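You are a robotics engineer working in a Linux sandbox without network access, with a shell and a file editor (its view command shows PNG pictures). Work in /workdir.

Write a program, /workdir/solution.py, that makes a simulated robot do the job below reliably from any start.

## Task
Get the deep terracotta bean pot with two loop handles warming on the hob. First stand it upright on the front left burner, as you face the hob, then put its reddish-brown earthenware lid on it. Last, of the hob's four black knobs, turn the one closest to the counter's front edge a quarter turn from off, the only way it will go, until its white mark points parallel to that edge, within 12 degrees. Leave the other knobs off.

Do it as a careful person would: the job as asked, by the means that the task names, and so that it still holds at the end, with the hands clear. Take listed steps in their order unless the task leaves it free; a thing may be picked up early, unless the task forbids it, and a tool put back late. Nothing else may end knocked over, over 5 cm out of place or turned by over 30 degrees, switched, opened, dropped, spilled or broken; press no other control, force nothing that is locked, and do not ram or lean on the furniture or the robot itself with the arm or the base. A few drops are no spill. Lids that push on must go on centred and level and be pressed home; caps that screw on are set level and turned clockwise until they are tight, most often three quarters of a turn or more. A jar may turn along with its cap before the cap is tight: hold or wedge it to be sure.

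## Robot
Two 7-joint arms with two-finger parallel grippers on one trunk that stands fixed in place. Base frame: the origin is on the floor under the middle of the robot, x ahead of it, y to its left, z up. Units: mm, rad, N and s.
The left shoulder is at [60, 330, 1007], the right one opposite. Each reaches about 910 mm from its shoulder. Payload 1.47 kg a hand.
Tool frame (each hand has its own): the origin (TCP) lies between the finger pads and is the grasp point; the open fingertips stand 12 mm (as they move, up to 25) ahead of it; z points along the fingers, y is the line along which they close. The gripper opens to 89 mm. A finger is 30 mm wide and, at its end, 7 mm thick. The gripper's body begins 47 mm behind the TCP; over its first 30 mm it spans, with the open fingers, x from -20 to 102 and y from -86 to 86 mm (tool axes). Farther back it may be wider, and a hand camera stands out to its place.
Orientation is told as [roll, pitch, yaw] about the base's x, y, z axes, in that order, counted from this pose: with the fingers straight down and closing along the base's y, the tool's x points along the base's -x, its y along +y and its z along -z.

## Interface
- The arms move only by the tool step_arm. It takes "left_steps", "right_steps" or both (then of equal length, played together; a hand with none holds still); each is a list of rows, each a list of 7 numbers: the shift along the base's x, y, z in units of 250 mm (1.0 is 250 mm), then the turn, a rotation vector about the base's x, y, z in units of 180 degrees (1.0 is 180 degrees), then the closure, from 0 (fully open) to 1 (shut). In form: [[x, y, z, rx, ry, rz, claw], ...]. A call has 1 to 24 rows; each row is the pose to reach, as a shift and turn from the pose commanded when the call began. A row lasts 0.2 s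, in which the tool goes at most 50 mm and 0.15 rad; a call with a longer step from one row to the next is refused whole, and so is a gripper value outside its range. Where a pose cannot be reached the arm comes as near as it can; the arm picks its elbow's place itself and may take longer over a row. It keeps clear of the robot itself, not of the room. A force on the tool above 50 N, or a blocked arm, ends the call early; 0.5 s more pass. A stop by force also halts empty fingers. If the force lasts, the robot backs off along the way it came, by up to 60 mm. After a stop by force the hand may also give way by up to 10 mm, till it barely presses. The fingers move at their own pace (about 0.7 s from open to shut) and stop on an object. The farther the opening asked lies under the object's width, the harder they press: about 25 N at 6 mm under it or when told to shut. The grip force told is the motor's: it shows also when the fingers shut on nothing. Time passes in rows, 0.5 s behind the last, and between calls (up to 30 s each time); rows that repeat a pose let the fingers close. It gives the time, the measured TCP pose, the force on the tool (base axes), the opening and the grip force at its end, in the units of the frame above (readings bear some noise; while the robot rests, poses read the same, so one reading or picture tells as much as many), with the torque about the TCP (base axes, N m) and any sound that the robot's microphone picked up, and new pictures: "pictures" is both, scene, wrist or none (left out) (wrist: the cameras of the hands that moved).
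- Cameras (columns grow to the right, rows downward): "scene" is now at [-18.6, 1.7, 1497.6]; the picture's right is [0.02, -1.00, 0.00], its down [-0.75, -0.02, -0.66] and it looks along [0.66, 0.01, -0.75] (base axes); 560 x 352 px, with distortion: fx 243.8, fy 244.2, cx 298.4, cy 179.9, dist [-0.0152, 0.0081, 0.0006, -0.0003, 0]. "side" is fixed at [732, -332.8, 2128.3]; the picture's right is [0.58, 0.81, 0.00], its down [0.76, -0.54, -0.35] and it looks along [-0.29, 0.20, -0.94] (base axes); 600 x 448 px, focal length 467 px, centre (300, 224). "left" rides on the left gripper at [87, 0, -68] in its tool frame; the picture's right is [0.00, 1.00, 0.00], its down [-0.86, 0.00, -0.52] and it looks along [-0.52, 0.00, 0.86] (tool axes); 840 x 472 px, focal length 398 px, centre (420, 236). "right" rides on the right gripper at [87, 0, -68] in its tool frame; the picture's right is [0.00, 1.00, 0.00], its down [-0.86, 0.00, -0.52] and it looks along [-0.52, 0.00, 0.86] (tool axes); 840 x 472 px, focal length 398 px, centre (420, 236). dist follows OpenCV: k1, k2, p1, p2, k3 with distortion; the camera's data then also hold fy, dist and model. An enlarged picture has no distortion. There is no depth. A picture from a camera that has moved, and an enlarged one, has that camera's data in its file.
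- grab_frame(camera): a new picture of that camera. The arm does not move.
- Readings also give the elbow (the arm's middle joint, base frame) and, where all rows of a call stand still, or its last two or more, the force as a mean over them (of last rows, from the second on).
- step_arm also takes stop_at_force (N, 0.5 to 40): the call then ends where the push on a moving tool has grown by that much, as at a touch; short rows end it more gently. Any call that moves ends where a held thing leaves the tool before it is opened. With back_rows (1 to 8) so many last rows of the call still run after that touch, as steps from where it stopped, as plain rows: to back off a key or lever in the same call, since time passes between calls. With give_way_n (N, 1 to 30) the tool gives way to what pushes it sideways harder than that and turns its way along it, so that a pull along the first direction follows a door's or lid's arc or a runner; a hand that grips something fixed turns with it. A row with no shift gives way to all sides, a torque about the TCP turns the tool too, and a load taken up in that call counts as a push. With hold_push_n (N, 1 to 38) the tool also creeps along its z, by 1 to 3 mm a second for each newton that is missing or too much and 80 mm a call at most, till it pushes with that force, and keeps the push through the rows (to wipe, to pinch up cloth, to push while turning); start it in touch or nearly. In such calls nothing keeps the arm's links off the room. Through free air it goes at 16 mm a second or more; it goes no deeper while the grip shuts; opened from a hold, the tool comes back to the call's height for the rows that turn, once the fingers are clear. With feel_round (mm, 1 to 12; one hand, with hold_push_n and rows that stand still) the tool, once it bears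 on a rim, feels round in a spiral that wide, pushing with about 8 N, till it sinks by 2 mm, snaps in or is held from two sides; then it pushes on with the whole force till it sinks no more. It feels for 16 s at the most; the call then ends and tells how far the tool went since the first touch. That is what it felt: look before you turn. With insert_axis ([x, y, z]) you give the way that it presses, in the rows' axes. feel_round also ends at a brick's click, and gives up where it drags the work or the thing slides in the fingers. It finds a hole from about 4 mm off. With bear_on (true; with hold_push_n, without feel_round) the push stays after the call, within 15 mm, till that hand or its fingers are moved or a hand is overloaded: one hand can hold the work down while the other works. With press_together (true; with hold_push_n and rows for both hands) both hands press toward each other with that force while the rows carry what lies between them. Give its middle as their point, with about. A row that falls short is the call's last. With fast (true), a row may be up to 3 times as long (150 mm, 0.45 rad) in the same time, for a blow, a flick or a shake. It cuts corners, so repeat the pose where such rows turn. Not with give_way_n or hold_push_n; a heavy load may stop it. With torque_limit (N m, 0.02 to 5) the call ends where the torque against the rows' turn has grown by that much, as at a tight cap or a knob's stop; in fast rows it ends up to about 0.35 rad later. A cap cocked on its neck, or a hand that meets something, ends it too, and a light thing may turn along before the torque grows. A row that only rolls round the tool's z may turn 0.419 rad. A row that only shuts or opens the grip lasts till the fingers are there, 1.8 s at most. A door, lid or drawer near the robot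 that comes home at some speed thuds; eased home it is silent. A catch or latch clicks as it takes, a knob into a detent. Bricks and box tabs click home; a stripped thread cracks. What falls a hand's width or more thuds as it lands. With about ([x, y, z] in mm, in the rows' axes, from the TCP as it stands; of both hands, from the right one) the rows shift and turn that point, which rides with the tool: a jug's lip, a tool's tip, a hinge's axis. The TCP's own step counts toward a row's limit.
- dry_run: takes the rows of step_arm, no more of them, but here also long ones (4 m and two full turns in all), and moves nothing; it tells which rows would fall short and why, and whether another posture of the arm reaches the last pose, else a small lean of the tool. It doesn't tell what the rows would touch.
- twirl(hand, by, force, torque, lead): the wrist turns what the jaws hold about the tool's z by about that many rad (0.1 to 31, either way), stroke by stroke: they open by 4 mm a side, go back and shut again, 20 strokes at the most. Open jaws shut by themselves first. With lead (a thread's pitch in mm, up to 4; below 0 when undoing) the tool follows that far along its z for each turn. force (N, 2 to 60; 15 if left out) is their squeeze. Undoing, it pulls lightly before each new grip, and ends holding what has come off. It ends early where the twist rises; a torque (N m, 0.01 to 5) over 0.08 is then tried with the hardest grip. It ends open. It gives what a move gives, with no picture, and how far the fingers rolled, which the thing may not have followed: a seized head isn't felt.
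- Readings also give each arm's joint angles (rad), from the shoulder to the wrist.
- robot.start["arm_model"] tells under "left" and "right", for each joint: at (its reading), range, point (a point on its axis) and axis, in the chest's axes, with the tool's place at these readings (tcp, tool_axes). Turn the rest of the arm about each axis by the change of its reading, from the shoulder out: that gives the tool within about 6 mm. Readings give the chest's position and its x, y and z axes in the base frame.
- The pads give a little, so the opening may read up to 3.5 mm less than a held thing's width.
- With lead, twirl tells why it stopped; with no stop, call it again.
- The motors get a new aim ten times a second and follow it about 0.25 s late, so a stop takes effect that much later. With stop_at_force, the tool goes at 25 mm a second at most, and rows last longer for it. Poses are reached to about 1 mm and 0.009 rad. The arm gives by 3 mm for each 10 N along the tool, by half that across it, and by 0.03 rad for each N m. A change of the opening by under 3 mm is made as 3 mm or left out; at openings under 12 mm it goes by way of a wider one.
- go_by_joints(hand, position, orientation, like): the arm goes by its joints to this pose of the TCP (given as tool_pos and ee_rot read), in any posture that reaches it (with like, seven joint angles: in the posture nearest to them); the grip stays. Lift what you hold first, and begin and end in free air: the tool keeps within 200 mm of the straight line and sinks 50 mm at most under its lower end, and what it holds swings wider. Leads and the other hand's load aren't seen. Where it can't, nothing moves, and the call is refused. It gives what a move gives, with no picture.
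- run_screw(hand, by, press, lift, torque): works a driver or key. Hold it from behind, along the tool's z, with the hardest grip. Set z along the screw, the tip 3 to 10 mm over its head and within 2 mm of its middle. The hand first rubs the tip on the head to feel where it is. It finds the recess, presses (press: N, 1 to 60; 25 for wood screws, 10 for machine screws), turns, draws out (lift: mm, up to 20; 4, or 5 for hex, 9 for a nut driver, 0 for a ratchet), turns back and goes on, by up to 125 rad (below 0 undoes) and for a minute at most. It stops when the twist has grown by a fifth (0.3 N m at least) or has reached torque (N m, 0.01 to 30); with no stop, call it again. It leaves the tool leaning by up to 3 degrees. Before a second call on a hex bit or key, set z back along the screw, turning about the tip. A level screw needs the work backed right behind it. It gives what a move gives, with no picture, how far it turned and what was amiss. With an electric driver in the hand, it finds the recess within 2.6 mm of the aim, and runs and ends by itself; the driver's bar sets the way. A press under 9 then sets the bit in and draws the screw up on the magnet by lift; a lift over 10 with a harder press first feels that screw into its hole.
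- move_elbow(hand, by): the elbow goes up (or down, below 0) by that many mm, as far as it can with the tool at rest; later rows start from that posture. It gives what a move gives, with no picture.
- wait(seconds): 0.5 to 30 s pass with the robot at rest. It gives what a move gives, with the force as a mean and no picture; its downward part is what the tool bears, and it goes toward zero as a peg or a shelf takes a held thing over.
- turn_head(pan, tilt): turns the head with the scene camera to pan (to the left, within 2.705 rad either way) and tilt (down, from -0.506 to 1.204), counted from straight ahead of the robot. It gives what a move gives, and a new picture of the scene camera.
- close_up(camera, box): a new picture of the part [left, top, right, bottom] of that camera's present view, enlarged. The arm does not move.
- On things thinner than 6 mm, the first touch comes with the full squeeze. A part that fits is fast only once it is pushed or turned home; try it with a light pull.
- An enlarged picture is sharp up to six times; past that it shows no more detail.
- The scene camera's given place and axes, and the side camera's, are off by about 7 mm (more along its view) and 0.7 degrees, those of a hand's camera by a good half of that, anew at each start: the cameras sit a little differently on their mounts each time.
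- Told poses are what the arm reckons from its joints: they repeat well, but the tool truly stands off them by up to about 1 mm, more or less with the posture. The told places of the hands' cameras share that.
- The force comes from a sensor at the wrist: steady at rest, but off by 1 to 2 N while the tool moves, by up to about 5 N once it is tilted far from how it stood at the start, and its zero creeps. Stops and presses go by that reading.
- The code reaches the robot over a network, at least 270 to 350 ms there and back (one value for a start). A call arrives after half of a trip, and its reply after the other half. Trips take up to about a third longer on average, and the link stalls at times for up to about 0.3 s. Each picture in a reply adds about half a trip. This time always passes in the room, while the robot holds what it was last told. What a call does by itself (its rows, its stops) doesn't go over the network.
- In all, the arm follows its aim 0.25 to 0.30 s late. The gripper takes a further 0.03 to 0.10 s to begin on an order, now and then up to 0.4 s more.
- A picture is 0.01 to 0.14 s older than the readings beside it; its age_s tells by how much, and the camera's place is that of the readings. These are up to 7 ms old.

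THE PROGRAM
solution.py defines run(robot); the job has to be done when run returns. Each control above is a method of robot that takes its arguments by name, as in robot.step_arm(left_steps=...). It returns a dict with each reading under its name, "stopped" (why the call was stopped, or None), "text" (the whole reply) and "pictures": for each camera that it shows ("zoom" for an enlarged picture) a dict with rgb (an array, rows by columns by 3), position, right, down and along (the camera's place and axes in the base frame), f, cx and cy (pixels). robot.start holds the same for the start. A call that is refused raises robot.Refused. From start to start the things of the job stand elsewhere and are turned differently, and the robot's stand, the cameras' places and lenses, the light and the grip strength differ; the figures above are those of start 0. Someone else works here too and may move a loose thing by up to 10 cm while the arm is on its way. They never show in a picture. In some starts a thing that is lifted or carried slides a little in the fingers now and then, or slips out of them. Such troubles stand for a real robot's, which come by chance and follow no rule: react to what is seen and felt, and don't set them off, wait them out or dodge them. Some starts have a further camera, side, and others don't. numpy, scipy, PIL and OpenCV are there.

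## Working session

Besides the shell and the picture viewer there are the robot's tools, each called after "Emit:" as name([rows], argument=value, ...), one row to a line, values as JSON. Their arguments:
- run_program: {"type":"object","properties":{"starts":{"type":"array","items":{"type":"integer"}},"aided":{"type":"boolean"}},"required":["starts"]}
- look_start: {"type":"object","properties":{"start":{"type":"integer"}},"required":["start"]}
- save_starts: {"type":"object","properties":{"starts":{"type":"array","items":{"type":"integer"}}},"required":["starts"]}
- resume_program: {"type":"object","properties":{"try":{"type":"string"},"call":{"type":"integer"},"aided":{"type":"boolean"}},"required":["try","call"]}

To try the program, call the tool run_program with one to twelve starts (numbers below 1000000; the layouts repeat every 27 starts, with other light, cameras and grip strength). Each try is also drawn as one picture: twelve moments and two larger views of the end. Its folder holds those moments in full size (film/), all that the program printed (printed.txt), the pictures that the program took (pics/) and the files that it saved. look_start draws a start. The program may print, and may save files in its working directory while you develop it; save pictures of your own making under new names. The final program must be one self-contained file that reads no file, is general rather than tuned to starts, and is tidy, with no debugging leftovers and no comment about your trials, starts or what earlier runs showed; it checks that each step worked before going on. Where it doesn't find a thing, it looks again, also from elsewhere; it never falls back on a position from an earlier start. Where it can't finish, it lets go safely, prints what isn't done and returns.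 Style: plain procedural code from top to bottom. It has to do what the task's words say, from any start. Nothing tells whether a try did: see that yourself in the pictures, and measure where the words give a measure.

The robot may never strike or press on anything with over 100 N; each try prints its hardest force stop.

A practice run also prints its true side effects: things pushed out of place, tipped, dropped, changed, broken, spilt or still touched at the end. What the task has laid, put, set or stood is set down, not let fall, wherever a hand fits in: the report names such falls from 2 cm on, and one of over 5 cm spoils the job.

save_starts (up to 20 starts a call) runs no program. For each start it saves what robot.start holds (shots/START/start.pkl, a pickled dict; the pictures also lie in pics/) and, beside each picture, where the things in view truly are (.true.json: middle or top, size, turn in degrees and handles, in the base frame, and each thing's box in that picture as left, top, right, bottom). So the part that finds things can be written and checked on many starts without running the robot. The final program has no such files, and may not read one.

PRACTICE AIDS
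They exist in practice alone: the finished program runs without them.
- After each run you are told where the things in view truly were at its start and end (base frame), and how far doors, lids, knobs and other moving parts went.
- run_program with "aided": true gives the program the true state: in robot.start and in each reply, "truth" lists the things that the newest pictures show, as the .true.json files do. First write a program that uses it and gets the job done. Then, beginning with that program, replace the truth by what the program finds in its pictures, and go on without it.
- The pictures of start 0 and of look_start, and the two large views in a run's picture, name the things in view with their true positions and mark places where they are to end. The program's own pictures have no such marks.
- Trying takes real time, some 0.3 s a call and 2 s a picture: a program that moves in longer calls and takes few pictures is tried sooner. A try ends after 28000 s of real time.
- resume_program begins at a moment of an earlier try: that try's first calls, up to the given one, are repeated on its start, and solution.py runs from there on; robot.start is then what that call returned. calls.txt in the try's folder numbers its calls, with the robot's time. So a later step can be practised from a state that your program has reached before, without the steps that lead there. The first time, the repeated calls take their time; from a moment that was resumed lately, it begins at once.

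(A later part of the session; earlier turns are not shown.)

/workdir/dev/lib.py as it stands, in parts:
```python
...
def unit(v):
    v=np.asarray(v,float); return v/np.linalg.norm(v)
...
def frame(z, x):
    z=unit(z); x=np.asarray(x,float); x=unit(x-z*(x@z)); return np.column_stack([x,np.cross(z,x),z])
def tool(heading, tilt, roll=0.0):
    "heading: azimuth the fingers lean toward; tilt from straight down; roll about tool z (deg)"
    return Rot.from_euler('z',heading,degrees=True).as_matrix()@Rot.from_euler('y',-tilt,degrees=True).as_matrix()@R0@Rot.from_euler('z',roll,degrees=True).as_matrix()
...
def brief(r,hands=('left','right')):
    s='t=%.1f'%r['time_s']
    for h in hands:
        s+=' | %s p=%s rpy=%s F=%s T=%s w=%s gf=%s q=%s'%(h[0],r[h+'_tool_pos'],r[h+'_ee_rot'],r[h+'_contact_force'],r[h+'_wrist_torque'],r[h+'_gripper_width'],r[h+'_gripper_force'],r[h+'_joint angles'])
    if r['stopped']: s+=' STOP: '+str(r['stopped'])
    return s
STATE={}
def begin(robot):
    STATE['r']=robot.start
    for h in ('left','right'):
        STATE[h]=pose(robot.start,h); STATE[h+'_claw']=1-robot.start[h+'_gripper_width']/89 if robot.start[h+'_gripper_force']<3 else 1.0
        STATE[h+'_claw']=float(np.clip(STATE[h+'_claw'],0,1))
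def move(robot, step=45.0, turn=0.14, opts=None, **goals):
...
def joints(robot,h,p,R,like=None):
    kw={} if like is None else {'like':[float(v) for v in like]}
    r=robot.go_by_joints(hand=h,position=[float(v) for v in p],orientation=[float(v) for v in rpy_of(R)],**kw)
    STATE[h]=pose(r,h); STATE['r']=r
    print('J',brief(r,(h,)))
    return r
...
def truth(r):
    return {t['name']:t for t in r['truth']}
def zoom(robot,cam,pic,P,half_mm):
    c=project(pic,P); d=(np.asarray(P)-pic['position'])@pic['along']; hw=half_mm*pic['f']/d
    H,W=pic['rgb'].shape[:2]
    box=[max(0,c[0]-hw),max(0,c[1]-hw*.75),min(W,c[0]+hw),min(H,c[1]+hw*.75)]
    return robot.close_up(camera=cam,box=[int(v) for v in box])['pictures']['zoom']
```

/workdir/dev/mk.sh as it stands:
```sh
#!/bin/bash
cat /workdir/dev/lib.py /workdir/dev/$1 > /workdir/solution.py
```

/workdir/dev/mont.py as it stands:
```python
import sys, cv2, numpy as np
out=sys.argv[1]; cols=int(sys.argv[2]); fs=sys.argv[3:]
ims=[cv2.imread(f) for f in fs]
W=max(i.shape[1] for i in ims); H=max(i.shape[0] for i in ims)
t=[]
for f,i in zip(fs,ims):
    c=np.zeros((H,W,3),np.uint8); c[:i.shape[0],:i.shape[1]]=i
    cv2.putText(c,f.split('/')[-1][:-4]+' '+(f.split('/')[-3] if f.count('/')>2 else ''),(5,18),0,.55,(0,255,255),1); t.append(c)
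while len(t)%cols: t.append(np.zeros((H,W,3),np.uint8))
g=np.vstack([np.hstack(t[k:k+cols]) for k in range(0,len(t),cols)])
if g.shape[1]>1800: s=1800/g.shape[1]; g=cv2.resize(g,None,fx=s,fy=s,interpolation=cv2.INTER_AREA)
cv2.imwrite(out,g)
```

```bash
cd /workdir; cat > dev/e3.py <<'E'
UP=np.array([0,0,1.])
LOOK=[0,-0.5,0,1.8,0,1.3,0]; SIDEWAYS=[0.1,-0.2,0,2.1,2.0,0.9,2.3]
def handle_pose(top,yaw,s,inward=True):
    a,b=np.radians(12),np.radians(58)
    v=np.array([np.cos(yaw),np.sin(yaw),0]); u=s*np.cross(UP,v)
    n=np.cos(a)*UP-np.sin(a)*u; w=-(np.cos(a)*u+np.sin(a)*UP)
    z=np.cos(b)*v+np.sin(b)*w
    x=-np.sin(b)*v+np.cos(b)*w
    if not inward: x=-x
    return top+112.5*u+2*v-18*UP-17*z, frame(z,x)
def mv(robot,**k):
    r=move(robot,**k)
    print('      elbows',r['left_elbow'],r['right_elbow'])
    if r['stopped'] or 'short' in r['text']: print(r['text']); raise RuntimeError
    return r
def run(robot):
    keep={}
    try: body(robot,keep)
    except RuntimeError: pass
    pickle.dump(keep,open('keep.pkl','wb'))
def body(robot,keep):
    begin(robot); T=truth(robot.start)
    top=np.array(T['bean pot']['centre'])+[0,0,60]; goal=np.array(T['hob front left ring']['top'])+[0,0,120]
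    joints(robot,'left',[420,420,1250],tool(10,30,180),LOOK)
    joints(robot,'right',[420,-520,1250],tool(-20,30,180),LOOK)
    r=robot.turn_head(pan=0,tilt=0.68); keep['park']=r['pictures']['scene']
    r=mv(robot,left=(goal+[-30,0,90],tool(-20,45,180)),right=(top+[-30,-130,130],tool(0,45,180)),opts=dict(pictures='both'))
    keep['look']=r['pictures']
    mv(robot,left=([450,330,1250],tool(0,45,180)),right=([450,-450,1250],tool(0,45,180)))
    G={h:handle_pose(top,0,s) for h,s in (('left',1),('right',-1))}
    for h,s in (('left',1),('right',-1)):
        p,R=G[h]
        joints(robot,h,[520,p[1]+s*130,1250],R,SIDEWAYS)
    r=mv(robot,**{h:(p-110*R[:,2]+30*UP,R,0.55) for h,(p,R) in G.items()},opts=dict(pictures='both')); keep['far']=r['pictures']
    r=mv(robot,**{h:(p-50*R[:,2],R) for h,(p,R) in G.items()},opts=dict(pictures='both')); keep['pre']=r['pictures']
    print(truth(r)['bean pot'])
    r=mv(robot,**{h:(p,R) for h,(p,R) in G.items()},step=10,opts=dict(pictures='both',stop_at_force=6)); keep['at']=r['pictures']
    print(brief(robot.wait(seconds=0.5)))
    r=mv(robot,**{h:(p,R,1.0) for h,(p,R) in G.items()},opts=dict(pictures='both')); keep['shut']=r['pictures']
    print(brief(robot.wait(seconds=0.5)))
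    if min(r['left_gripper_width'],r['right_gripper_width'])<3: return
    r=mv(robot,**{h:(p+15*UP,R) for h,(p,R) in G.items()},step=4,opts=dict(pictures='both')); keep['up']=r['pictures']; print(truth(r)['bean pot'])
    print(brief(robot.wait(seconds=0.5)))
    d=goal-top
    r=mv(robot,**{h:(p+15*UP+d,R) for h,(p,R) in G.items()},step=15,opts=dict(pictures='both')); print(truth(r)['bean pot'])
    print(brief(robot.wait(seconds=0.5)))
    r=mv(robot,**{h:(p+d,R) for h,(p,R) in G.items()},step=2)
    print(brief(robot.wait(seconds=0.5)))
    r=mv(robot,**{h:(p+d,R,0.55) for h,(p,R) in G.items()})
    r=mv(robot,**{h:(p+d-70*R[:,2],R) for h,(p,R) in G.items()},step=20,opts=dict(pictures='both')); print(truth(r)['bean pot'])
E
dev/mk.sh e3.py
```

```text
(no output)
```

Emit:
run_program(starts=[4], aided=true)

```text
start 4: the program ran to its end; ended at 62 s after 21 calls; force stops 0; side effects: none; picture: runs/005_start4/film.png
truly, at the start (base frame, mm): bean pot middle [700.0, -307.0, 1038.0], turned -90.0 degrees; hob front left ring top [700.0, -75.0, 978.0], turned -90.0 degrees; lid middle [644.0, 172.0, 951.0], turned -15.0 degrees; hob front left knob middle [640.0, -490.0, 950.0], turned to 0.0 degrees (shut 0.0, open 160.0); curtain ring middle [482.0, 2.0, 870.0], slid to 0.0 (shut 0.0, open 562.0); curtain ring middle [482.0, -83.0, 870.0], slid to 0.0 (shut 0.0, open 481.0); curtain ring middle [482.0, 145.0, 870.0], slid to 0.0 (shut 0.0, open 642.0); curtain ring middle [482.0, -202.0, 870.0], slid to 0.0 (shut 0.0, open 401.0); curtain ring middle [482.0, 258.0, 870.0], slid to 0.0 (shut 0.0, open 722.0)
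truly, at the end (base frame, mm): bean pot middle [700.0, -75.0, 1038.0], turned -90.0 degrees; hob front left ring top [700.0, -75.0, 978.0], turned -90.0 degrees; lid middle [644.0, 172.0, 951.0], turned -15.0 degrees; hob front left knob middle [640.0, -490.0, 950.0], turned to 0.0 degrees (shut 0.0, open 160.0); hob back left knob middle [760.0, -490.0, 950.0], turned to 0.0 degrees (shut 0.0, open 160.0); salt cellar middle [900.0, 275.0, 995.0], turned -90.0 degrees; pepper pot middle [950.0, 205.0, 1000.0], turned -90.0 degrees; dishwasher program dial middle [573.0, 115.0, 777.0], turned to 0.0 degrees (shut 0.0, open 240.0); cruet bowl middle [930.0, 250.0, 974.0], turned -90.0 degrees; hob back right knob middle [880.0, -490.0, 950.0], turned to 0.0 degrees (shut 0.0, open 160.0); chilli pot middle [965.0, 280.0, 988.0], turned -90.0 degrees; gas cock middle [568.0, -330.0, 737.0], turned to 0.0 degrees (shut 0.0, open 90.0); lid middle [902.0, -614.0, 1123.0], turned -80.0 degrees; hob front right knob middle [1000.0, -490.0, 950.0], turned to 0.0 degrees (shut 0.0, open 160.0); vinegar bottle middle [902.0, -614.0, 1029.0], turned -80.0 degrees
truly, parts that move: hob front left knob turns from 0 (shut) to 160 (open) degrees: 0 at the start, 0 to 0 on the way, 0 at the end; curtain ring slides from 0 (shut) to 562 (open) mm: 0 at the start, 0 to 0 on the way, 0 at the end; curtain ring slides from 0 (shut) to 481 (open) mm: 0 at the start, 0 to 0 on the way, 0 at the end; curtain ring slides from 0 (shut) to 642 (open) mm: 0 at the start, 0 to 0 on the way, 0 at the end; curtain ring slides from 0 (shut) to 401 (open) mm: 0 at the start, 0 to 0 on the way, 0 at the end; curtain ring slides from 0 (shut) to 722 (open) mm: 0 at the start, 0 to 0 on the way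, 0 at the end; hob curtain slides from 0 (shut) to 802 (open) mm: 0 at the start, 0 to 0 on the way, 0 at the end; curtain ring slides from 0 (shut) to 160 (open) mm: 0 at the start, 0 to 0 on the way, 0 at the end
07, 0.541] F=[-1.6, -1.2, -0.1] T=[0.0, 0.04, -0.08] w=10.0 gf=27.0 q=[0.188, 0.267, 0.068, 1.801, 1.819, 0.766, 2.503] | r p=[693.1, -200.7, 1097.4] rpy=[1.391, -0.112, -0.553] F=[1.5, 1.0, -5.9] T=[0.0, -0.02, -0.14] w=10.0 gf=27.3 q=[-0.218, 0.22, 0.161, 1.876, 1.642, 1.023, 2.522]
      elbows [185.1, 303.1, 1276.2] [174.0, -347.2, 1281.9]
{'name': 'bean pot', 'centre': [700.0, -76.0, 1051.0], 'size': [234.0, 170.0, 120.0], 'yaw': -90.0, 'tilt': 0, 'foot_top_z': [990.0, 1111.0]}
t=52.1 | l p=[693.0, 51.1, 1097.9] rpy=[-1.388, -0.106, 0.539] F=[-1.5, -1.4, 0.0] T=[0.01, 0.03, -0.11] w=10.0 gf=26.8 q=[0.188, 0.267, 0.068, 1.801, 1.819, 0.766, 2.503] | r p=[693.1, -200.6, 1097.3] rpy=[1.391, -0.112, -0.551] F=[1.5, 1.2, -6.0] T=[-0.01, 0.01, -0.13] w=10.0 gf=26.9 q=[-0.218, 0.22, 0.161, 1.876, 1.642, 1.023, 2.524]
t=54.6 | l p=[693.0, 51.2, 1085.1] rpy=[-1.391, -0.108, 0.543] F=[-0.6, -2.2, -0.3] T=[-0.08, -0.03, -0.12] w=10.0 gf=26.8 q=[0.185, 0.283, 0.07, 1.813, 1.852, 0.773, 2.457] | r p=[693.1, -200.6, 1084.9] rpy=[1.393, -0.113, -0.551] F=[1.7, 0.6, -0.9] T=[-0.1, 0.03, -0.09] w=10.0 gf=26.7 q=[-0.218, 0.237, 0.162, 1.887, 1.656, 1.025, 2.489]
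      elbows [189.0, 302.0, 1274.0] [177.9, -348.1, 1280.0]
t=56.0 | l p=[693.0, 51.2, 1085.0] rpy=[-1.391, -0.108, 0.544] F=[0.0, -2.7, 2.2] T=[-0.12, -0.06, -0.07] w=10.0 gf=26.4 q=[0.185, 0.283, 0.07, 1.813, 1.854, 0.771, 2.456] | r p=[693.1, -200.6, 1084.9] rpy=[1.393, -0.113, -0.551] F=[2.7, 0.3, 1.6] T=[-0.06, 0.02, -0.11] w=10.0 gf=26.8 q=[-0.218, 0.237, 0.162, 1.887, 1.656, 1.025, 2.489]
t=59.2 | l p=[693.8, 51.8, 1082.9] rpy=[-1.389, -0.106, 0.548] F=[-0.3, -0.1, 0.0] T=[-0.05, -0.03, 0.1] w=39.6 gf=0.1 q=[0.187, 0.286, 0.07, 1.813, 1.855, 0.768, 2.454] | r p=[693.1, -200.6, 1085.1] rpy=[1.393, -0.113, -0.551] F=[0.2, -0.3, 0.3] T=[-0.01, 0.08, 0.05] w=39.6 gf=0.1 q=[-0.218, 0.237, 0.162, 1.887, 1.656, 1.025, 2.489]
      elbows [189.9, 301.9, 1272.8] [177.9, -348.1, 1280.0]
t=60.9 | l p=[655.7, 109.3, 1095.0] rpy=[-1.388, -0.107, 0.55] F=[-0.5, 0.0, -0.7] T=[-0.13, -0.1, 0.11] w=39.6 gf=0.0 q=[0.11, 0.117, 0.026, 2.002, 1.803, 0.876, 2.466] | r p=[655.1, -258.6, 1095.0] rpy=[1.391, -0.112, -0.545] F=[0.5, -0.3, -0.3] T=[0.06, 0.04, 0.09] w=39.6 gf=0.1 q=[-0.309, 0.134, 0.094, 1.99, 1.588, 1.175, 2.499]
      elbows [145.0, 319.0, 1292.0] [148.1, -352.8, 1290.0]
{'name': 'bean pot', 'centre': [700.0, -75.0, 1038.0], 'size': [234.0, 170.0, 120.0], 'yaw': -90.0, 'tilt': 0, 'foot_top_z': [978.0, 1098.0]}
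```

```bash
cd /workdir; grep -E '^(J|t=|   resync)' runs/005_start4/printed.txt | cut -c1-400 | head -18; ls runs/005_start4/pics/*.png | xargs -n1 basename | tr '\n' ' '; P=runs/005_start4/pics; python3 dev/mont.py view/m.png 3 $(ls $P/*.png | grep -v '/000_' | head -15)
```

```text
J t=3.7 | l p=[419.8, 420.1, 1250.1] rpy=[0.0, 0.522, -2.969] F=[0.0, -0.3, -0.3] T=[0.07, -0.04, 0.0] w=88.8 gf=0.1 q=[-0.141, -0.646, -0.075, 1.984, -0.026, 1.279, -0.04]
J t=7.5 | r p=[420.2, -520.1, 1250.1] rpy=[-0.004, 0.526, 2.789] F=[-0.4, 0.0, -0.1] T=[0.0, -0.04, 0.02] w=88.8 gf=0.1 q=[-0.162, -0.555, -0.23, 1.915, -0.105, 1.241, -0.033]
t=13.4 | l p=[670.2, -73.8, 1188.9] rpy=[0.002, 0.784, 2.799] F=[-0.2, 0.1, -0.1] T=[-0.02, -0.07, -0.02] w=88.8 gf=0.1 q=[0.262, 0.443, 0.527, 1.21, -0.602, 0.841, 0.562] | r p=[669.8, -436.8, 1227.7] rpy=[0.005, 0.784, -3.136] F=[0.1, 0.4, -0.3] T=[-0.04, 0.01, -0.01] w=88.8 gf=0.0 q=[0.037, -0.023, -0.244, 1.67, 0.211, 0.733, -0.314]
t=17.9 | l p=[450.9, 329.8, 1249.9] rpy=[0.005, 0.787, -3.135] F=[-0.3, -0.5, -0.4] T=[0.06, -0.09, 0.02] w=88.8 gf=0.1 q=[-0.012, -0.778, 0.007, 2.229, 0.01, 0.904, -0.002] | r p=[449.8, -450.1, 1249.8] rpy=[0.005, 0.782, -3.137] F=[0.0, 0.0, -0.4] T=[0.01, -0.01, 0.02] w=88.8 gf=0.3 q=[-0.065, -0.717, -0.227, 2.168, 0.072, 0.922, -0.319]
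J t=23.0 | l p=[519.6, -50.4, 1250.0] rpy=[-1.395, -0.113, 0.548] F=[-0.7, -0.2, -0.3] T=[-0.08, -0.09, 0.14] w=88.8 gf=0.1 q=[0.435, -0.206, 0.215, 1.993, 1.7, 0.363, 2.869]
J t=27.6 | r p=[520.2, -564.3, 1250.3] rpy=[1.393, -0.11, -0.551] F=[0.0, 0.2, -0.6] T=[0.09, 0.02, 0.0] w=88.8 gf=0.0 q=[-0.834, 0.272, -0.18, 1.426, 1.37, 1.977, 2.815]
t=30.2 | l p=[634.0, -89.8, 1133.7] rpy=[-1.391, -0.108, 0.546] F=[-0.1, -0.1, -0.4] T=[-0.1, -0.08, 0.07] w=40.4 gf=0.1 q=[0.41, 0.253, 0.19, 1.716, 1.977, 0.431, 2.463] | r p=[634.6, -523.7, 1131.8] rpy=[1.393, -0.11, -0.548] F=[0.3, 0.2, -0.4] T=[0.09, 0.01, 0.03] w=40.0 gf=0.1 q=[-0.672, 0.464, -0.099, 1.454, 1.381, 1.705, 2.651]
t=32.1 | l p=[666.2, -138.7, 1093.1] rpy=[-1.393, -0.108, 0.546] F=[-0.4, 0.0, -0.1] T=[-0.08, -0.07, 0.1] w=40.4 gf=0.1 q=[0.466, 0.478, 0.201, 1.497, 2.035, 0.379, 2.375] | r p=[665.7, -474.3, 1092.1] rpy=[1.394, -0.111, -0.548] F=[0.3, -0.1, 0.1] T=[0.03, 0.05, 0.05] w=40.0 gf=0.2 q=[-0.585, 0.466, -0.061, 1.55, 1.407, 1.571, 2.576]
t=36.4 | l p=[693.5, -180.1, 1083.1] rpy=[-1.391, -0.108, 0.546] F=[0.1, 0.2, -0.2] T=[-0.09, -0.06, 0.02] w=40.4 gf=0.1 q=[0.529, 0.667, 0.199, 1.25, 1.925, 0.307, 2.478] | r p=[692.3, -433.1, 1082.7] rpy=[1.393, -0.11, -0.548] F=[0.2, -0.2, -0.3] T=[0.07, 0.02, 0.04] w=40.0 gf=0.0 q=[-0.515, 0.473, -0.028, 1.566, 1.436, 1.473, 2.571]
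t=38.2 | l p=[693.4, -180.2, 1083.3] rpy=[-1.391, -0.108, 0.546] F=[-0.2, 0.5, -0.5] T=[-0.14, -0.09, 0.03] w=40.4 gf=0.1 q=[0.529, 0.665, 0.199, 1.25, 1.925, 0.307, 2.478] | r p=[692.3, -433.1, 1082.6] rpy=[1.393, -0.11, -0.548] F=[0.2, -0.1, -0.2] T=[0.06, 0.03, 0.04] w=40.0 gf=0.1 q=[-0.515, 0.473, -0.028, 1.566, 1.436, 1.473, 2.571]
t=39.7 | l p=[693.1, -180.3, 1085.1] rpy=[-1.395, -0.108, 0.546] F=[-0.8, -0.2, 2.3] T=[-0.08, -0.09, 0.1] w=10.0 gf=26.7 q=[0.529, 0.665, 0.199, 1.25, 1.929, 0.309, 2.475] | r p=[692.4, -432.3, 1084.8] rpy=[1.394, -0.112, -0.546] F=[-0.2, 0.7, 3.0] T=[0.02, 0.04, -0.01] w=10.0 gf=26.7 q=[-0.515, 0.469, -0.028, 1.564, 1.436, 1.475, 2.573]
t=41.6 | l p=[693.1, -180.3, 1085.1] rpy=[-1.395, -0.108, 0.546] F=[-0.7, 0.0, 2.4] T=[-0.11, -0.02, -0.04] w=10.0 gf=26.6 q=[0.529, 0.665, 0.199, 1.25, 1.929, 0.309, 2.475] | r p=[692.4, -432.3, 1084.8] rpy=[1.394, -0.112, -0.546] F=[0.0, 0.6, 2.9] T=[0.03, 0.04, 0.0] w=10.0 gf=26.6 q=[-0.515, 0.469, -0.028, 1.564, 1.436, 1.475, 2.574]
t=44.3 | l p=[693.2, -180.6, 1097.7] rpy=[-1.387, -0.108, 0.548] F=[0.5, -1.3, -6.1] T=[-0.01, -0.04, 0.1] w=10.0 gf=26.8 q=[0.536, 0.653, 0.197, 1.239, 1.861, 0.291, 2.548] | r p=[693.1, -431.9, 1097.5] rpy=[1.393, -0.108, -0.544] F=[-0.7, 1.4, -5.6] T=[0.11, 0.04, 0.13] w=10.0 gf=26.8 q=[-0.515, 0.461, -0.028, 1.545, 1.431, 1.48, 2.606]
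t=46.2 | l p=[693.2, -180.8, 1097.7] rpy=[-1.385, -0.108, 0.546] F=[0.6, -1.6, -6.3] T=[-0.01, -0.05, 0.1] w=10.0 gf=26.7 q=[0.538, 0.653, 0.197, 1.239, 1.859, 0.291, 2.55] | r p=[693.1, -432.1, 1097.4] rpy=[1.393, -0.108, -0.544] F=[-0.7, 1.6, -5.4] T=[0.1, 0.05, 0.12] w=10.0 gf=27.1 q=[-0.515, 0.461, -0.028, 1.545, 1.431, 1.48, 2.606]
t=50.3 | l p=[692.7, 51.0, 1098.1] rpy=[-1.388, -0.107, 0.541] F=[-1.6, -1.2, -0.1] T=[0.0, 0.04, -0.08] w=10.0 gf=27.0 q=[0.188, 0.267, 0.068, 1.801, 1.819, 0.766, 2.503] | r p=[693.1, -200.7, 1097.4] rpy=[1.391, -0.112, -0.553] F=[1.5, 1.0, -5.9] T=[0.0, -0.02, -0.14] w=10.0 gf=27.3 q=[-0.218, 0.22, 0.161, 1.876, 1.642, 1.023, 2.522]
t=52.1 | l p=[693.0, 51.1, 1097.9] rpy=[-1.388, -0.106, 0.539] F=[-1.5, -1.4, 0.0] T=[0.01, 0.03, -0.11] w=10.0 gf=26.8 q=[0.188, 0.267, 0.068, 1.801, 1.819, 0.766, 2.503] | r p=[693.1, -200.6, 1097.3] rpy=[1.391, -0.112, -0.551] F=[1.5, 1.2, -6.0] T=[-0.01, 0.01, -0.13] w=10.0 gf=26.9 q=[-0.218, 0.22, 0.161, 1.876, 1.642, 1.023, 2.524]
t=54.6 | l p=[693.0, 51.2, 1085.1] rpy=[-1.391, -0.108, 0.543] F=[-0.6, -2.2, -0.3] T=[-0.08, -0.03, -0.12] w=10.0 gf=26.8 q=[0.185, 0.283, 0.07, 1.813, 1.852, 0.773, 2.457] | r p=[693.1, -200.6, 1084.9] rpy=[1.393, -0.113, -0.551] F=[1.7, 0.6, -0.9] T=[-0.1, 0.03, -0.09] w=10.0 gf=26.7 q=[-0.218, 0.237, 0.162, 1.887, 1.656, 1.025, 2.489]
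t=56.0 | l p=[693.0, 51.2, 1085.0] rpy=[-1.391, -0.108, 0.544] F=[0.0, -2.7, 2.2] T=[-0.12, -0.06, -0.07] w=10.0 gf=26.4 q=[0.185, 0.283, 0.07, 1.813, 1.854, 0.771, 2.456] | r p=[693.1, -200.6, 1084.9] rpy=[1.393, -0.113, -0.551] F=[2.7, 0.3, 1.6] T=[-0.06, 0.02, -0.11] w=10.0 gf=26.8 q=[-0.218, 0.237, 0.162, 1.887, 1.656, 1.025, 2.489]
000_left.png 000_right.png 000_scene.png 000_side.png 004_scene.png 005_left.png 005_right.png 005_scene.png 010_left.png 010_right.png 010_scene.png 011_left.png 011_right.png 011_scene.png 012_left.png 012_right.png 012_scene.png 014_left.png 014_right.png 014_scene.png 016_left.png 016_right.png 016_scene.png 018_left.png 018_right.png 018_scene.png 024_left.png 024_right.png 024_scene.png 
```

View /workdir/view/m.png

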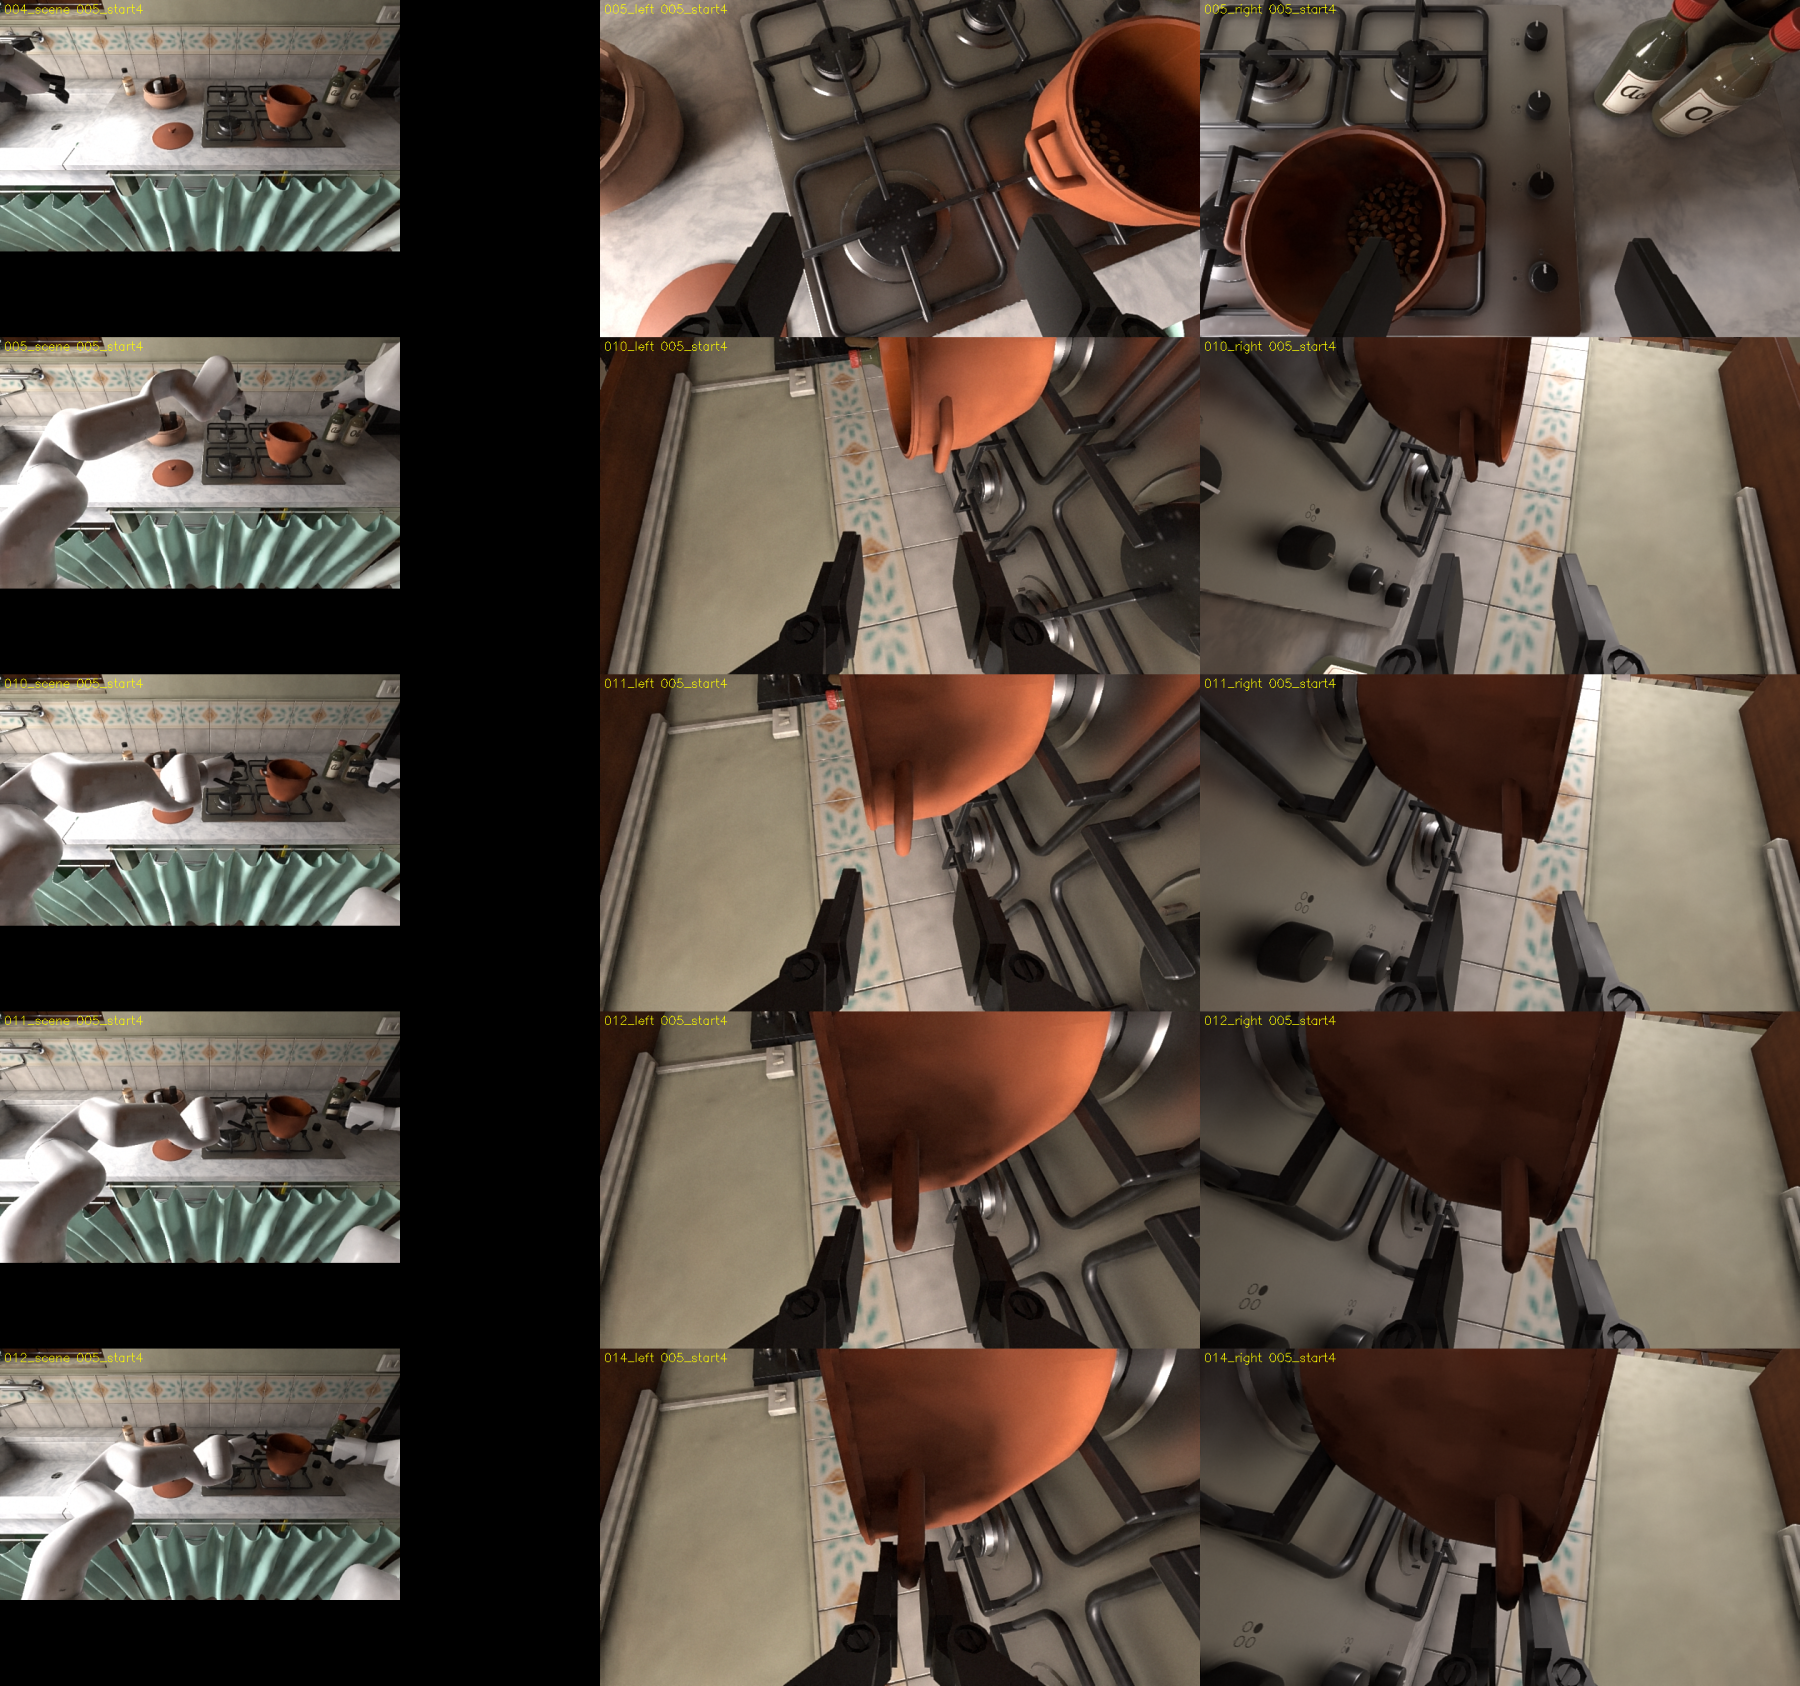

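```bash
cd /workdir; cat > dev/e4.py <<'E'
UP=np.array([0,0,1.])
LOOK=[0,-0.5,0,1.8,0,1.3,0]; SIDEWAYS=[0.1,-0.2,0,2.1,2.0,0.9,2.3]
SH={'left':np.array([60,330,1007.]),'right':np.array([60,-330,1007.])}
def head(h,p): return np.degrees(np.arctan2(p[1]-SH[h][1],p[0]-SH[h][0]))
def mv(robot,**k):
    r=move(robot,**k)
    if r['stopped'] or 'short' in r['text']: print(r['text'][:200]); raise RuntimeError
    return r
def run(robot):
    keep={}
    try: body(robot,keep)
    except RuntimeError: pass
    pickle.dump(keep,open('keep.pkl','wb'))
def body(robot,keep):
    begin(robot)
    top=np.array([700,-75,1098.]); lid=np.array([644,172,930.]); knob=np.array([640,-490,964.])
    mv(robot,**{h:(STATE[h][0]+[-80,s*60,160],STATE[h][1],0) for h,s in (('left',1),('right',-1))})
    joints(robot,'right',[420,-520,1250],tool(-20,30,180),LOOK)
    joints(robot,'left',[450,250,1250],tool(0,40,180),LOOK)
    R=tool(head('left',lid),40,180); z=R[:,2]
    r=mv(robot,left=(lid+[0,0,200]-60*unit(z*[1,1,0]),R),opts=dict(pictures='wrist')); keep['lidfar']=r['pictures']
    tip=lambda p:p-22*z   # fingertip middle at p
    g=lid+[0,0,33]+10*unit(z*[1,1,0])
    r=mv(robot,left=(tip(g)+50*UP,R,0.4),opts=dict(pictures='wrist')); keep['lidnear']=r['pictures']
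    r=move(robot,left=(tip(g)-20*UP,R),step=4,opts=dict(pictures='both',stop_at_force=3)); keep['lidtouch']=r['pictures']
    print('touch tip z',(STATE['left'][0]+22*z)-lid)
    r=mv(robot,left=(STATE['left'][0]+5*UP,R))
    p=STATE['left'][0]
    r=mv(robot,left=(p,R,1.0),opts=dict(pictures='wrist')); keep['lidshut']=r['pictures']
    print(truth(r)['lid'])
    zoom(robot,'side',robot.grab_frame(camera='side')['pictures']['side'],lid+[0,0,30],100)
    r=mv(robot,left=(p+20*UP,R),step=5,opts=dict(pictures='wrist')); print(truth(r)['lid'])
    print(brief(robot.wait(seconds=0.5),('left',)))
    r=mv(robot,left=(p+200*UP,R),step=25,opts=dict(pictures='both')); print(truth(r)['lid']); keep['lidup']=r['pictures']
    R2=tool(head('left',top),40,180); p2=top+R2@R.T@(p-lid)
    r=mv(robot,left=(p2+30*UP,R2),step=25,opts=dict(pictures='both')); print(truth(r)['lid']); keep['over']=r['pictures']
    r=move(robot,left=(p2-15*UP,R2),step=3,opts=dict(pictures='both',stop_at_force=4)); print(truth(r)['lid'],STATE['left'][0]-p2)
    print(brief(robot.wait(seconds=0.5),('left',)))
    p3=STATE['left'][0]
    r=mv(robot,left=(p3,R2,0.4))
    r=mv(robot,left=(p3+80*UP-40*unit(R2[:,2]*[1,1,0]),R2),step=20,opts=dict(pictures='both')); print(truth(r)['lid']); keep['done']=r['pictures']
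    mv(robot,left=([450,330,1250],tool(0,40,180)))
    # knob
    r=mv(robot,right=(knob+[-40,0,130],tool(0,25,180),0.25),opts=dict(pictures='wrist')); keep['knobfar']=r['pictures']
    R=tool(45,0,180)
    r=mv(robot,right=(knob+[0,0,50],R),opts=dict(pictures='wrist')); keep['knobnear']=r['pictures']
    p=knob+[0,0,2]
    r=mv(robot,right=(p,R),step=8,opts=dict(stop_at_force=5))
    r=mv(robot,right=(p,R,1.0),opts=dict(pictures='wrist'))
    for a in (35,20,0,-20,-45):
        r=move(robot,right=(p,tool(a,0,180)),turn=0.07,opts=dict(pictures='wrist',torque_limit=0.6)); print(truth(r)['hob front left knob']['now'],[l for l in r['text'].split('\n') if 'sound' in l or 'click' in l], set(r)-set(robot.start))
    R=STATE['right'][1]
    r=mv(robot,right=(p,R,0.25))
    r=mv(robot,right=(p+60*UP,R),step=15)
    r=mv(robot,right=(knob+[-40,0,130],tool(0,25,180),0.25),opts=dict(pictures='both')); keep['knobend']=r['pictures']
E
dev/mk.sh e4.py; tail -3 runs/005_start4/calls.txt
```

```text
19 56.0 s wait
20 59.2 s step_arm
21 60.9 s step_arm
```

Emit:
resume_program(try="005_start4", call=21, aided=true)

```text
start 4: the program ran to its end; ended at 133 s after 31 calls; force stops 0; side effects: none; picture: runs/006_start4/film.png
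truly, at the start (base frame, mm): bean pot middle [700.0, -307.0, 1038.0], turned -90.0 degrees; hob front left ring top [700.0, -75.0, 978.0], turned -90.0 degrees; lid middle [644.0, 172.0, 951.0], turned -15.0 degrees; hob front left knob middle [640.0, -490.0, 950.0], turned to 0.0 degrees (shut 0.0, open 160.0); curtain ring middle [482.0, 2.0, 870.0], slid to 0.0 (shut 0.0, open 562.0); curtain ring middle [482.0, -83.0, 870.0], slid to 0.0 (shut 0.0, open 481.0); curtain ring middle [482.0, 145.0, 870.0], slid to 0.0 (shut 0.0, open 642.0); curtain ring middle [482.0, -202.0, 870.0], slid to 0.0 (shut 0.0, open 401.0); curtain ring middle [482.0, 258.0, 870.0], slid to 0.0 (shut 0.0, open 722.0)
truly, at the end (base frame, mm): bean pot middle [700.0, -75.0, 1038.0], turned -90.0 degrees; hob front left ring top [700.0, -75.0, 978.0], turned -90.0 degrees; lid middle [701.0, -75.0, 1119.0], turned -31.0 degrees; hob front left knob middle [640.0, -490.0, 950.0], turned to 89.8 degrees (shut 0.0, open 160.0); hob back left knob middle [760.0, -490.0, 950.0], turned to 0.0 degrees (shut 0.0, open 160.0); hob back right knob middle [880.0, -490.0, 950.0], turned to 0.0 degrees (shut 0.0, open 160.0); lid middle [902.0, -614.0, 1123.0], turned -80.0 degrees; vinegar bottle middle [902.0, -614.0, 1029.0], turned -80.0 degrees; lid middle [870.0, -700.0, 1123.0], turned -95.0 degrees; oil bottle middle [870.0, -700.0, 1029.0], turned -95.0 degrees; gas cock middle [568.0, -330.0, 737.0], turned to 0.0 degrees (shut 0.0, open 90.0); hob front right knob middle [1000.0, -490.0, 950.0], turned to 0.0 degrees (shut 0.0, open 160.0)
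truly, parts that move: hob front left knob turns from 0 (shut) to 160 (open) degrees: 0 at the start, 0 to 89.8 on the way, 89.8 at the end; curtain ring slides from 0 (shut) to 562 (open) mm: 0 at the start, 0 to 0 on the way, 0 at the end; curtain ring slides from 0 (shut) to 481 (open) mm: 0 at the start, 0 to 0 on the way, 0 at the end; curtain ring slides from 0 (shut) to 642 (open) mm: 0 at the start, 0 to 0 on the way, 0 at the end; curtain ring slides from 0 (shut) to 401 (open) mm: 0 at the start, 0 to 0 on the way, 0 at the end; curtain ring slides from 0 (shut) to 722 (open) mm: 0 at the start, 0 to 0 on the way, 0 at the end; hob curtain slides from 0 (shut) to 802 (open) mm: 0 at the start, 0 to 0 on the way, 0 at the end; curtain ring slides from 0 (shut) to 160 (open) mm: 0 at the start, 0 to 0 on the way, 0 at the end
66, -0.101, 0.977, 0.045]
{'name': 'lid', 'centre': [701.0, -75.0, 1119.0], 'size': [176.0, 176.0, 42.0], 'yaw': -31.0, 'tilt': 0, 'foot_top_z': [1098.0, 1140.0]}
t=106.7 | l p=[450.8, 329.6, 1250.1] rpy=[0.005, 0.693, -3.138] F=[-0.3, 0.2, -0.5] T=[-0.01, -0.08, -0.05] w=53.5 gf=0.1 q=[0.143, -0.717, -0.082, 2.131, -0.105, 1.035, 0.086]
t=109.1 | r p=[600.4, -489.9, 1093.8] rpy=[0.002, 0.435, 3.142] F=[-0.2, -0.4, -0.3] T=[0.07, -0.02, 0.05] w=66.8 gf=0.0 q=[-0.024, -0.03, -0.304, 1.861, 0.162, 0.902, -0.403]
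t=111.6 | r p=[640.0, -490.3, 1014.5] rpy=[0.003, 0.0, -2.356] F=[0.3, -0.3, -0.3] T=[0.05, 0.05, -0.01] w=66.8 gf=0.0 q=[-0.087, 0.457, -0.25, 1.309, 0.11, 1.386, -1.119]
t=114.6 | r p=[640.1, -489.8, 965.9] rpy=[0.003, 0.0, -2.358] F=[-0.3, -0.2, -0.5] T=[0.04, -0.03, 0.0] w=66.8 gf=0.1 q=[-0.084, 0.464, -0.243, 1.438, 0.112, 1.251, -1.119]
t=116.1 | r p=[639.8, -489.8, 966.4] rpy=[0.002, 0.0, -2.358] F=[-1.7, 0.6, 0.7] T=[0.08, 0.06, 0.01] w=35.2 gf=26.5 q=[-0.084, 0.463, -0.243, 1.438, 0.112, 1.253, -1.119]
t=117.8 | r p=[639.7, -489.9, 966.3] rpy=[0.002, 0.0, -2.531] F=[0.1, -0.5, 0.6] T=[0.42, 0.25, 0.08] w=35.2 gf=26.9 q=[-0.066, 0.466, -0.265, 1.436, 0.124, 1.255, -0.953]
9.9 [] set()
t=119.7 | r p=[639.6, -489.8, 966.4] rpy=[0.0, 0.0, -2.798] F=[-0.8, 0.1, 0.6] T=[0.27, 0.04, 0.03] w=35.2 gf=27.1 q=[-0.038, 0.469, -0.304, 1.435, 0.143, 1.258, -0.698]
25.2 [] set()
t=121.9 | r p=[639.6, -489.6, 966.5] rpy=[-0.002, 0.0, 3.14] F=[-0.1, 1.9, -0.1] T=[-0.14, 0.07, -0.02] w=35.2 gf=26.8 q=[-0.003, 0.476, -0.351, 1.433, 0.168, 1.262, -0.368]
44.9 [] set()
t=124.0 | r p=[639.6, -489.4, 966.5] rpy=[-0.004, 0.0, 2.793] F=[-0.5, 2.7, -0.3] T=[0.02, -0.01, 0.04] w=35.2 gf=26.8 q=[0.033, 0.483, -0.4, 1.433, 0.194, 1.265, -0.037]
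64.8 [] set()
t=126.5 | r p=[639.7, -489.2, 966.6] rpy=[-0.003, -0.002, 2.358] F=[-0.5, 2.9, 0.1] T=[0.03, 0.0, -0.01] w=35.2 gf=26.7 q=[0.079, 0.494, -0.463, 1.431, 0.227, 1.271, 0.38]
89.7 ['heard: click'] {'heard'}
t=128.2 | r p=[639.7, -490.1, 966.5] rpy=[0.004, 0.003, 2.356] F=[-0.2, -0.1, -0.3] T=[0.02, -0.03, -0.01] w=66.8 gf=0.2 q=[0.082, 0.494, -0.464, 1.431, 0.22, 1.267, 0.384]
t=129.9 | r p=[639.8, -489.7, 1026.2] rpy=[0.004, 0.003, 2.356] F=[-0.1, -0.3, -0.6] T=[0.06, 0.0, -0.01] w=66.8 gf=0.1 q=[0.058, 0.487, -0.464, 1.267, 0.209, 1.435, 0.398]
t=132.2 | r p=[599.4, -490.2, 1094.6] rpy=[-0.002, 0.436, 3.137] F=[-0.2, 0.0, -0.4] T=[0.0, -0.04, 0.02] w=66.8 gf=0.0 q=[0.093, -0.035, -0.421, 1.861, 0.157, 0.904, -0.398]
```

```bash
cd /workdir; grep -E '^(J|t=|   resync|touch|\{)' runs/006_start4/printed.txt | cut -c1-300 | head -22; ls runs/006_start4/pics/*.png | xargs -n1 basename | tr '\n' ' '; P=runs/006_start4/pics; python3 dev/mont.py view/m.png 3 $(ls $P/*.png | grep -v -e '/000_' -e scene -e side | head -18)
```

```text
t=63.4 | l p=[575.8, 170.0, 1255.1] rpy=[-1.389, -0.105, 0.55] F=[-0.1, 0.0, -1.0] T=[-0.18, -0.11, 0.06] w=88.8 gf=0.0 q=[0.04, -0.274, -0.038, 2.051, 1.48, 0.976, 2.908] | r p=[575.5, -319.6, 1254.1] rpy=[1.389, -0.108, -0.548] F=[0.4, -0.3, -0.8] T=[0.12, 0.0, 0.08] w=88.8 gf=0.1 q=[-0.408, -0.15
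J t=67.7 | r p=[419.7, -519.8, 1249.6] rpy=[0.0, 0.525, 2.798] F=[-0.1, 0.0, -0.2] T=[0.01, 0.0, 0.01] w=88.8 gf=0.1 q=[-0.183, -0.553, -0.218, 1.916, -0.093, 1.241, -0.049]
J t=71.8 | l p=[449.7, 250.0, 1250.3] rpy=[0.0, 0.696, 3.141] F=[-0.5, -0.5, -0.4] T=[0.07, -0.11, 0.02] w=88.8 gf=0.0 q=[0.133, -0.686, 0.098, 2.112, -0.098, 1.033, 0.25]
t=73.7 | l p=[586.4, 188.0, 1130.1] rpy=[0.003, 0.699, 2.881] F=[-0.2, -0.5, 0.1] T=[0.05, -0.05, 0.04] w=88.8 gf=0.1 q=[0.251, -0.25, 0.012, 2.14, 0.009, 0.55, -0.003]
t=75.4 | l p=[640.2, 173.4, 1029.8] rpy=[0.004, 0.702, 2.883] F=[-0.2, -0.2, -0.1] T=[0.01, -0.05, 0.01] w=52.8 gf=0.1 q=[0.244, 0.016, 0.019, 2.155, 0.002, 0.269, 0.002]
   resync left [ 0.6  0.3 11.7] 
t=79.9 | l p=[640.6, 173.4, 971.6] rpy=[0.003, 0.7, 2.883] F=[-0.5, -0.3, 0.4] T=[0.05, -0.08, 0.03] w=52.8 gf=0.2 q=[0.246, 0.106, 0.017, 2.229, -0.007, 0.105, 0.009] STOP: stopped in row 18 (left hand): the force on the tool changed by as much as was asked; the commanded pose now lies on the row's
touch tip z [10.25056466 -2.29313222 24.74702225]
t=81.4 | l p=[640.6, 173.4, 976.6] rpy=[-0.009, 0.698, 2.866] F=[-0.4, -0.1, -0.3] T=[0.01, -0.09, 0.01] w=52.8 gf=0.0 q=[0.244, 0.098, 0.019, 2.222, -0.01, 0.122, 0.0]
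t=82.9 | l p=[640.5, 173.3, 976.6] rpy=[-0.007, 0.698, 2.866] F=[-0.6, -0.1, -0.3] T=[-0.12, -0.07, -0.06] w=31.6 gf=26.8 q=[0.244, 0.098, 0.019, 2.222, -0.01, 0.124, -0.002]
{'name': 'lid', 'centre': [644.0, 173.0, 951.0], 'size': [176.0, 176.0, 42.0], 'yaw': -14.0, 'tilt': 0, 'foot_top_z': [930.0, 972.0]}
t=85.8 | l p=[640.3, 173.1, 996.4] rpy=[-0.007, 0.698, 2.868] F=[-0.3, -0.3, -2.7] T=[0.02, -0.1, 0.02] w=31.6 gf=26.9 q=[0.243, 0.065, 0.021, 2.199, -0.009, 0.18, -0.002]
{'name': 'lid', 'centre': [644.0, 172.0, 971.0], 'size': [176.0, 176.0, 42.0], 'yaw': -14.0, 'tilt': 0, 'foot_top_z': [950.0, 992.0]}
t=87.3 | l p=[640.3, 173.1, 996.3] rpy=[-0.007, 0.698, 2.868] F=[-0.2, -0.1, -2.8] T=[0.0, -0.11, 0.0] w=31.6 gf=27.1 q=[0.244, 0.066, 0.021, 2.199, -0.009, 0.18, -0.002]
t=89.9 | l p=[640.5, 173.0, 1176.0] rpy=[-0.007, 0.696, 2.867] F=[-0.3, -0.1, -2.6] T=[0.01, -0.1, 0.0] w=31.6 gf=26.7 q=[0.237, -0.065, 0.026, 1.817, 0.002, 0.691, -0.009]
{'name': 'lid', 'centre': [644.0, 172.0, 1150.0], 'size': [176.0, 176.0, 42.0], 'yaw': -14.0, 'tilt': 0, 'foot_top_z': [1129.0, 1172.0]}
t=93.4 | l p=[696.5, -72.4, 1174.5] rpy=[-0.007, 0.702, 2.574] F=[0.0, 0.5, -1.6] T=[-0.02, 0.0, -0.03] w=31.6 gf=27.3 q=[0.464, 0.538, 0.166, 1.026, -0.124, 0.883, 0.052]
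{'name': 'lid', 'centre': [700.0, -74.0, 1149.0], 'size': [176.0, 176.0, 42.0], 'yaw': -31.0, 'tilt': 0, 'foot_top_z': [1127.0, 1170.0]}
   resync left [-0.2 -0.7 15. ] 
t=97.2 | l p=[697.0, -73.4, 1144.6] rpy=[-0.007, 0.702, 2.572] F=[-0.9, 0.3, -0.4] T=[-0.05, -0.03, -0.01] w=31.6 gf=26.6 q=[0.456, 0.513, 0.164, 1.15, -0.126, 0.784, 0.061] STOP: stopped in row 13 (left hand): the force on the tool changed by as much as was asked; the commanded pose now lies on the
{'name': 'lid', 'centre': [701.0, -75.0, 1119.0], 'size': [176.0, 176.0, 42.0], 'yaw': -31.0, 'tilt': 0, 'foot_top_z': [1098.0, 1140.0]} [-0.1655259  -0.74216921  0.        ]
t=98.9 | l p=[697.0, -73.4, 1144.6] rpy=[-0.007, 0.702, 2.572] F=[-0.4, -0.1, -0.6] T=[0.09, -0.14, 0.05] w=31.6 gf=27.2 q=[0.456, 0.515, 0.164, 1.148, -0.126, 0.784, 0.059]
030_left.png 030_right.png 030_scene.png 035_left.png 037_left.png 038_left.png 038_scene.png 040_left.png 041_side.png 042_zoom.png 043_left.png 046_left.png 046_scene.png 047_left.png 047_scene.png 048_left.png 048_scene.png 051_left.png 051_scene.png 053_right.png 055_right.png 057_right.png 059_right.png 060_right.png 061_right.png 062_right.png 064_right.png 067_right.png 067_scene.png 
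```

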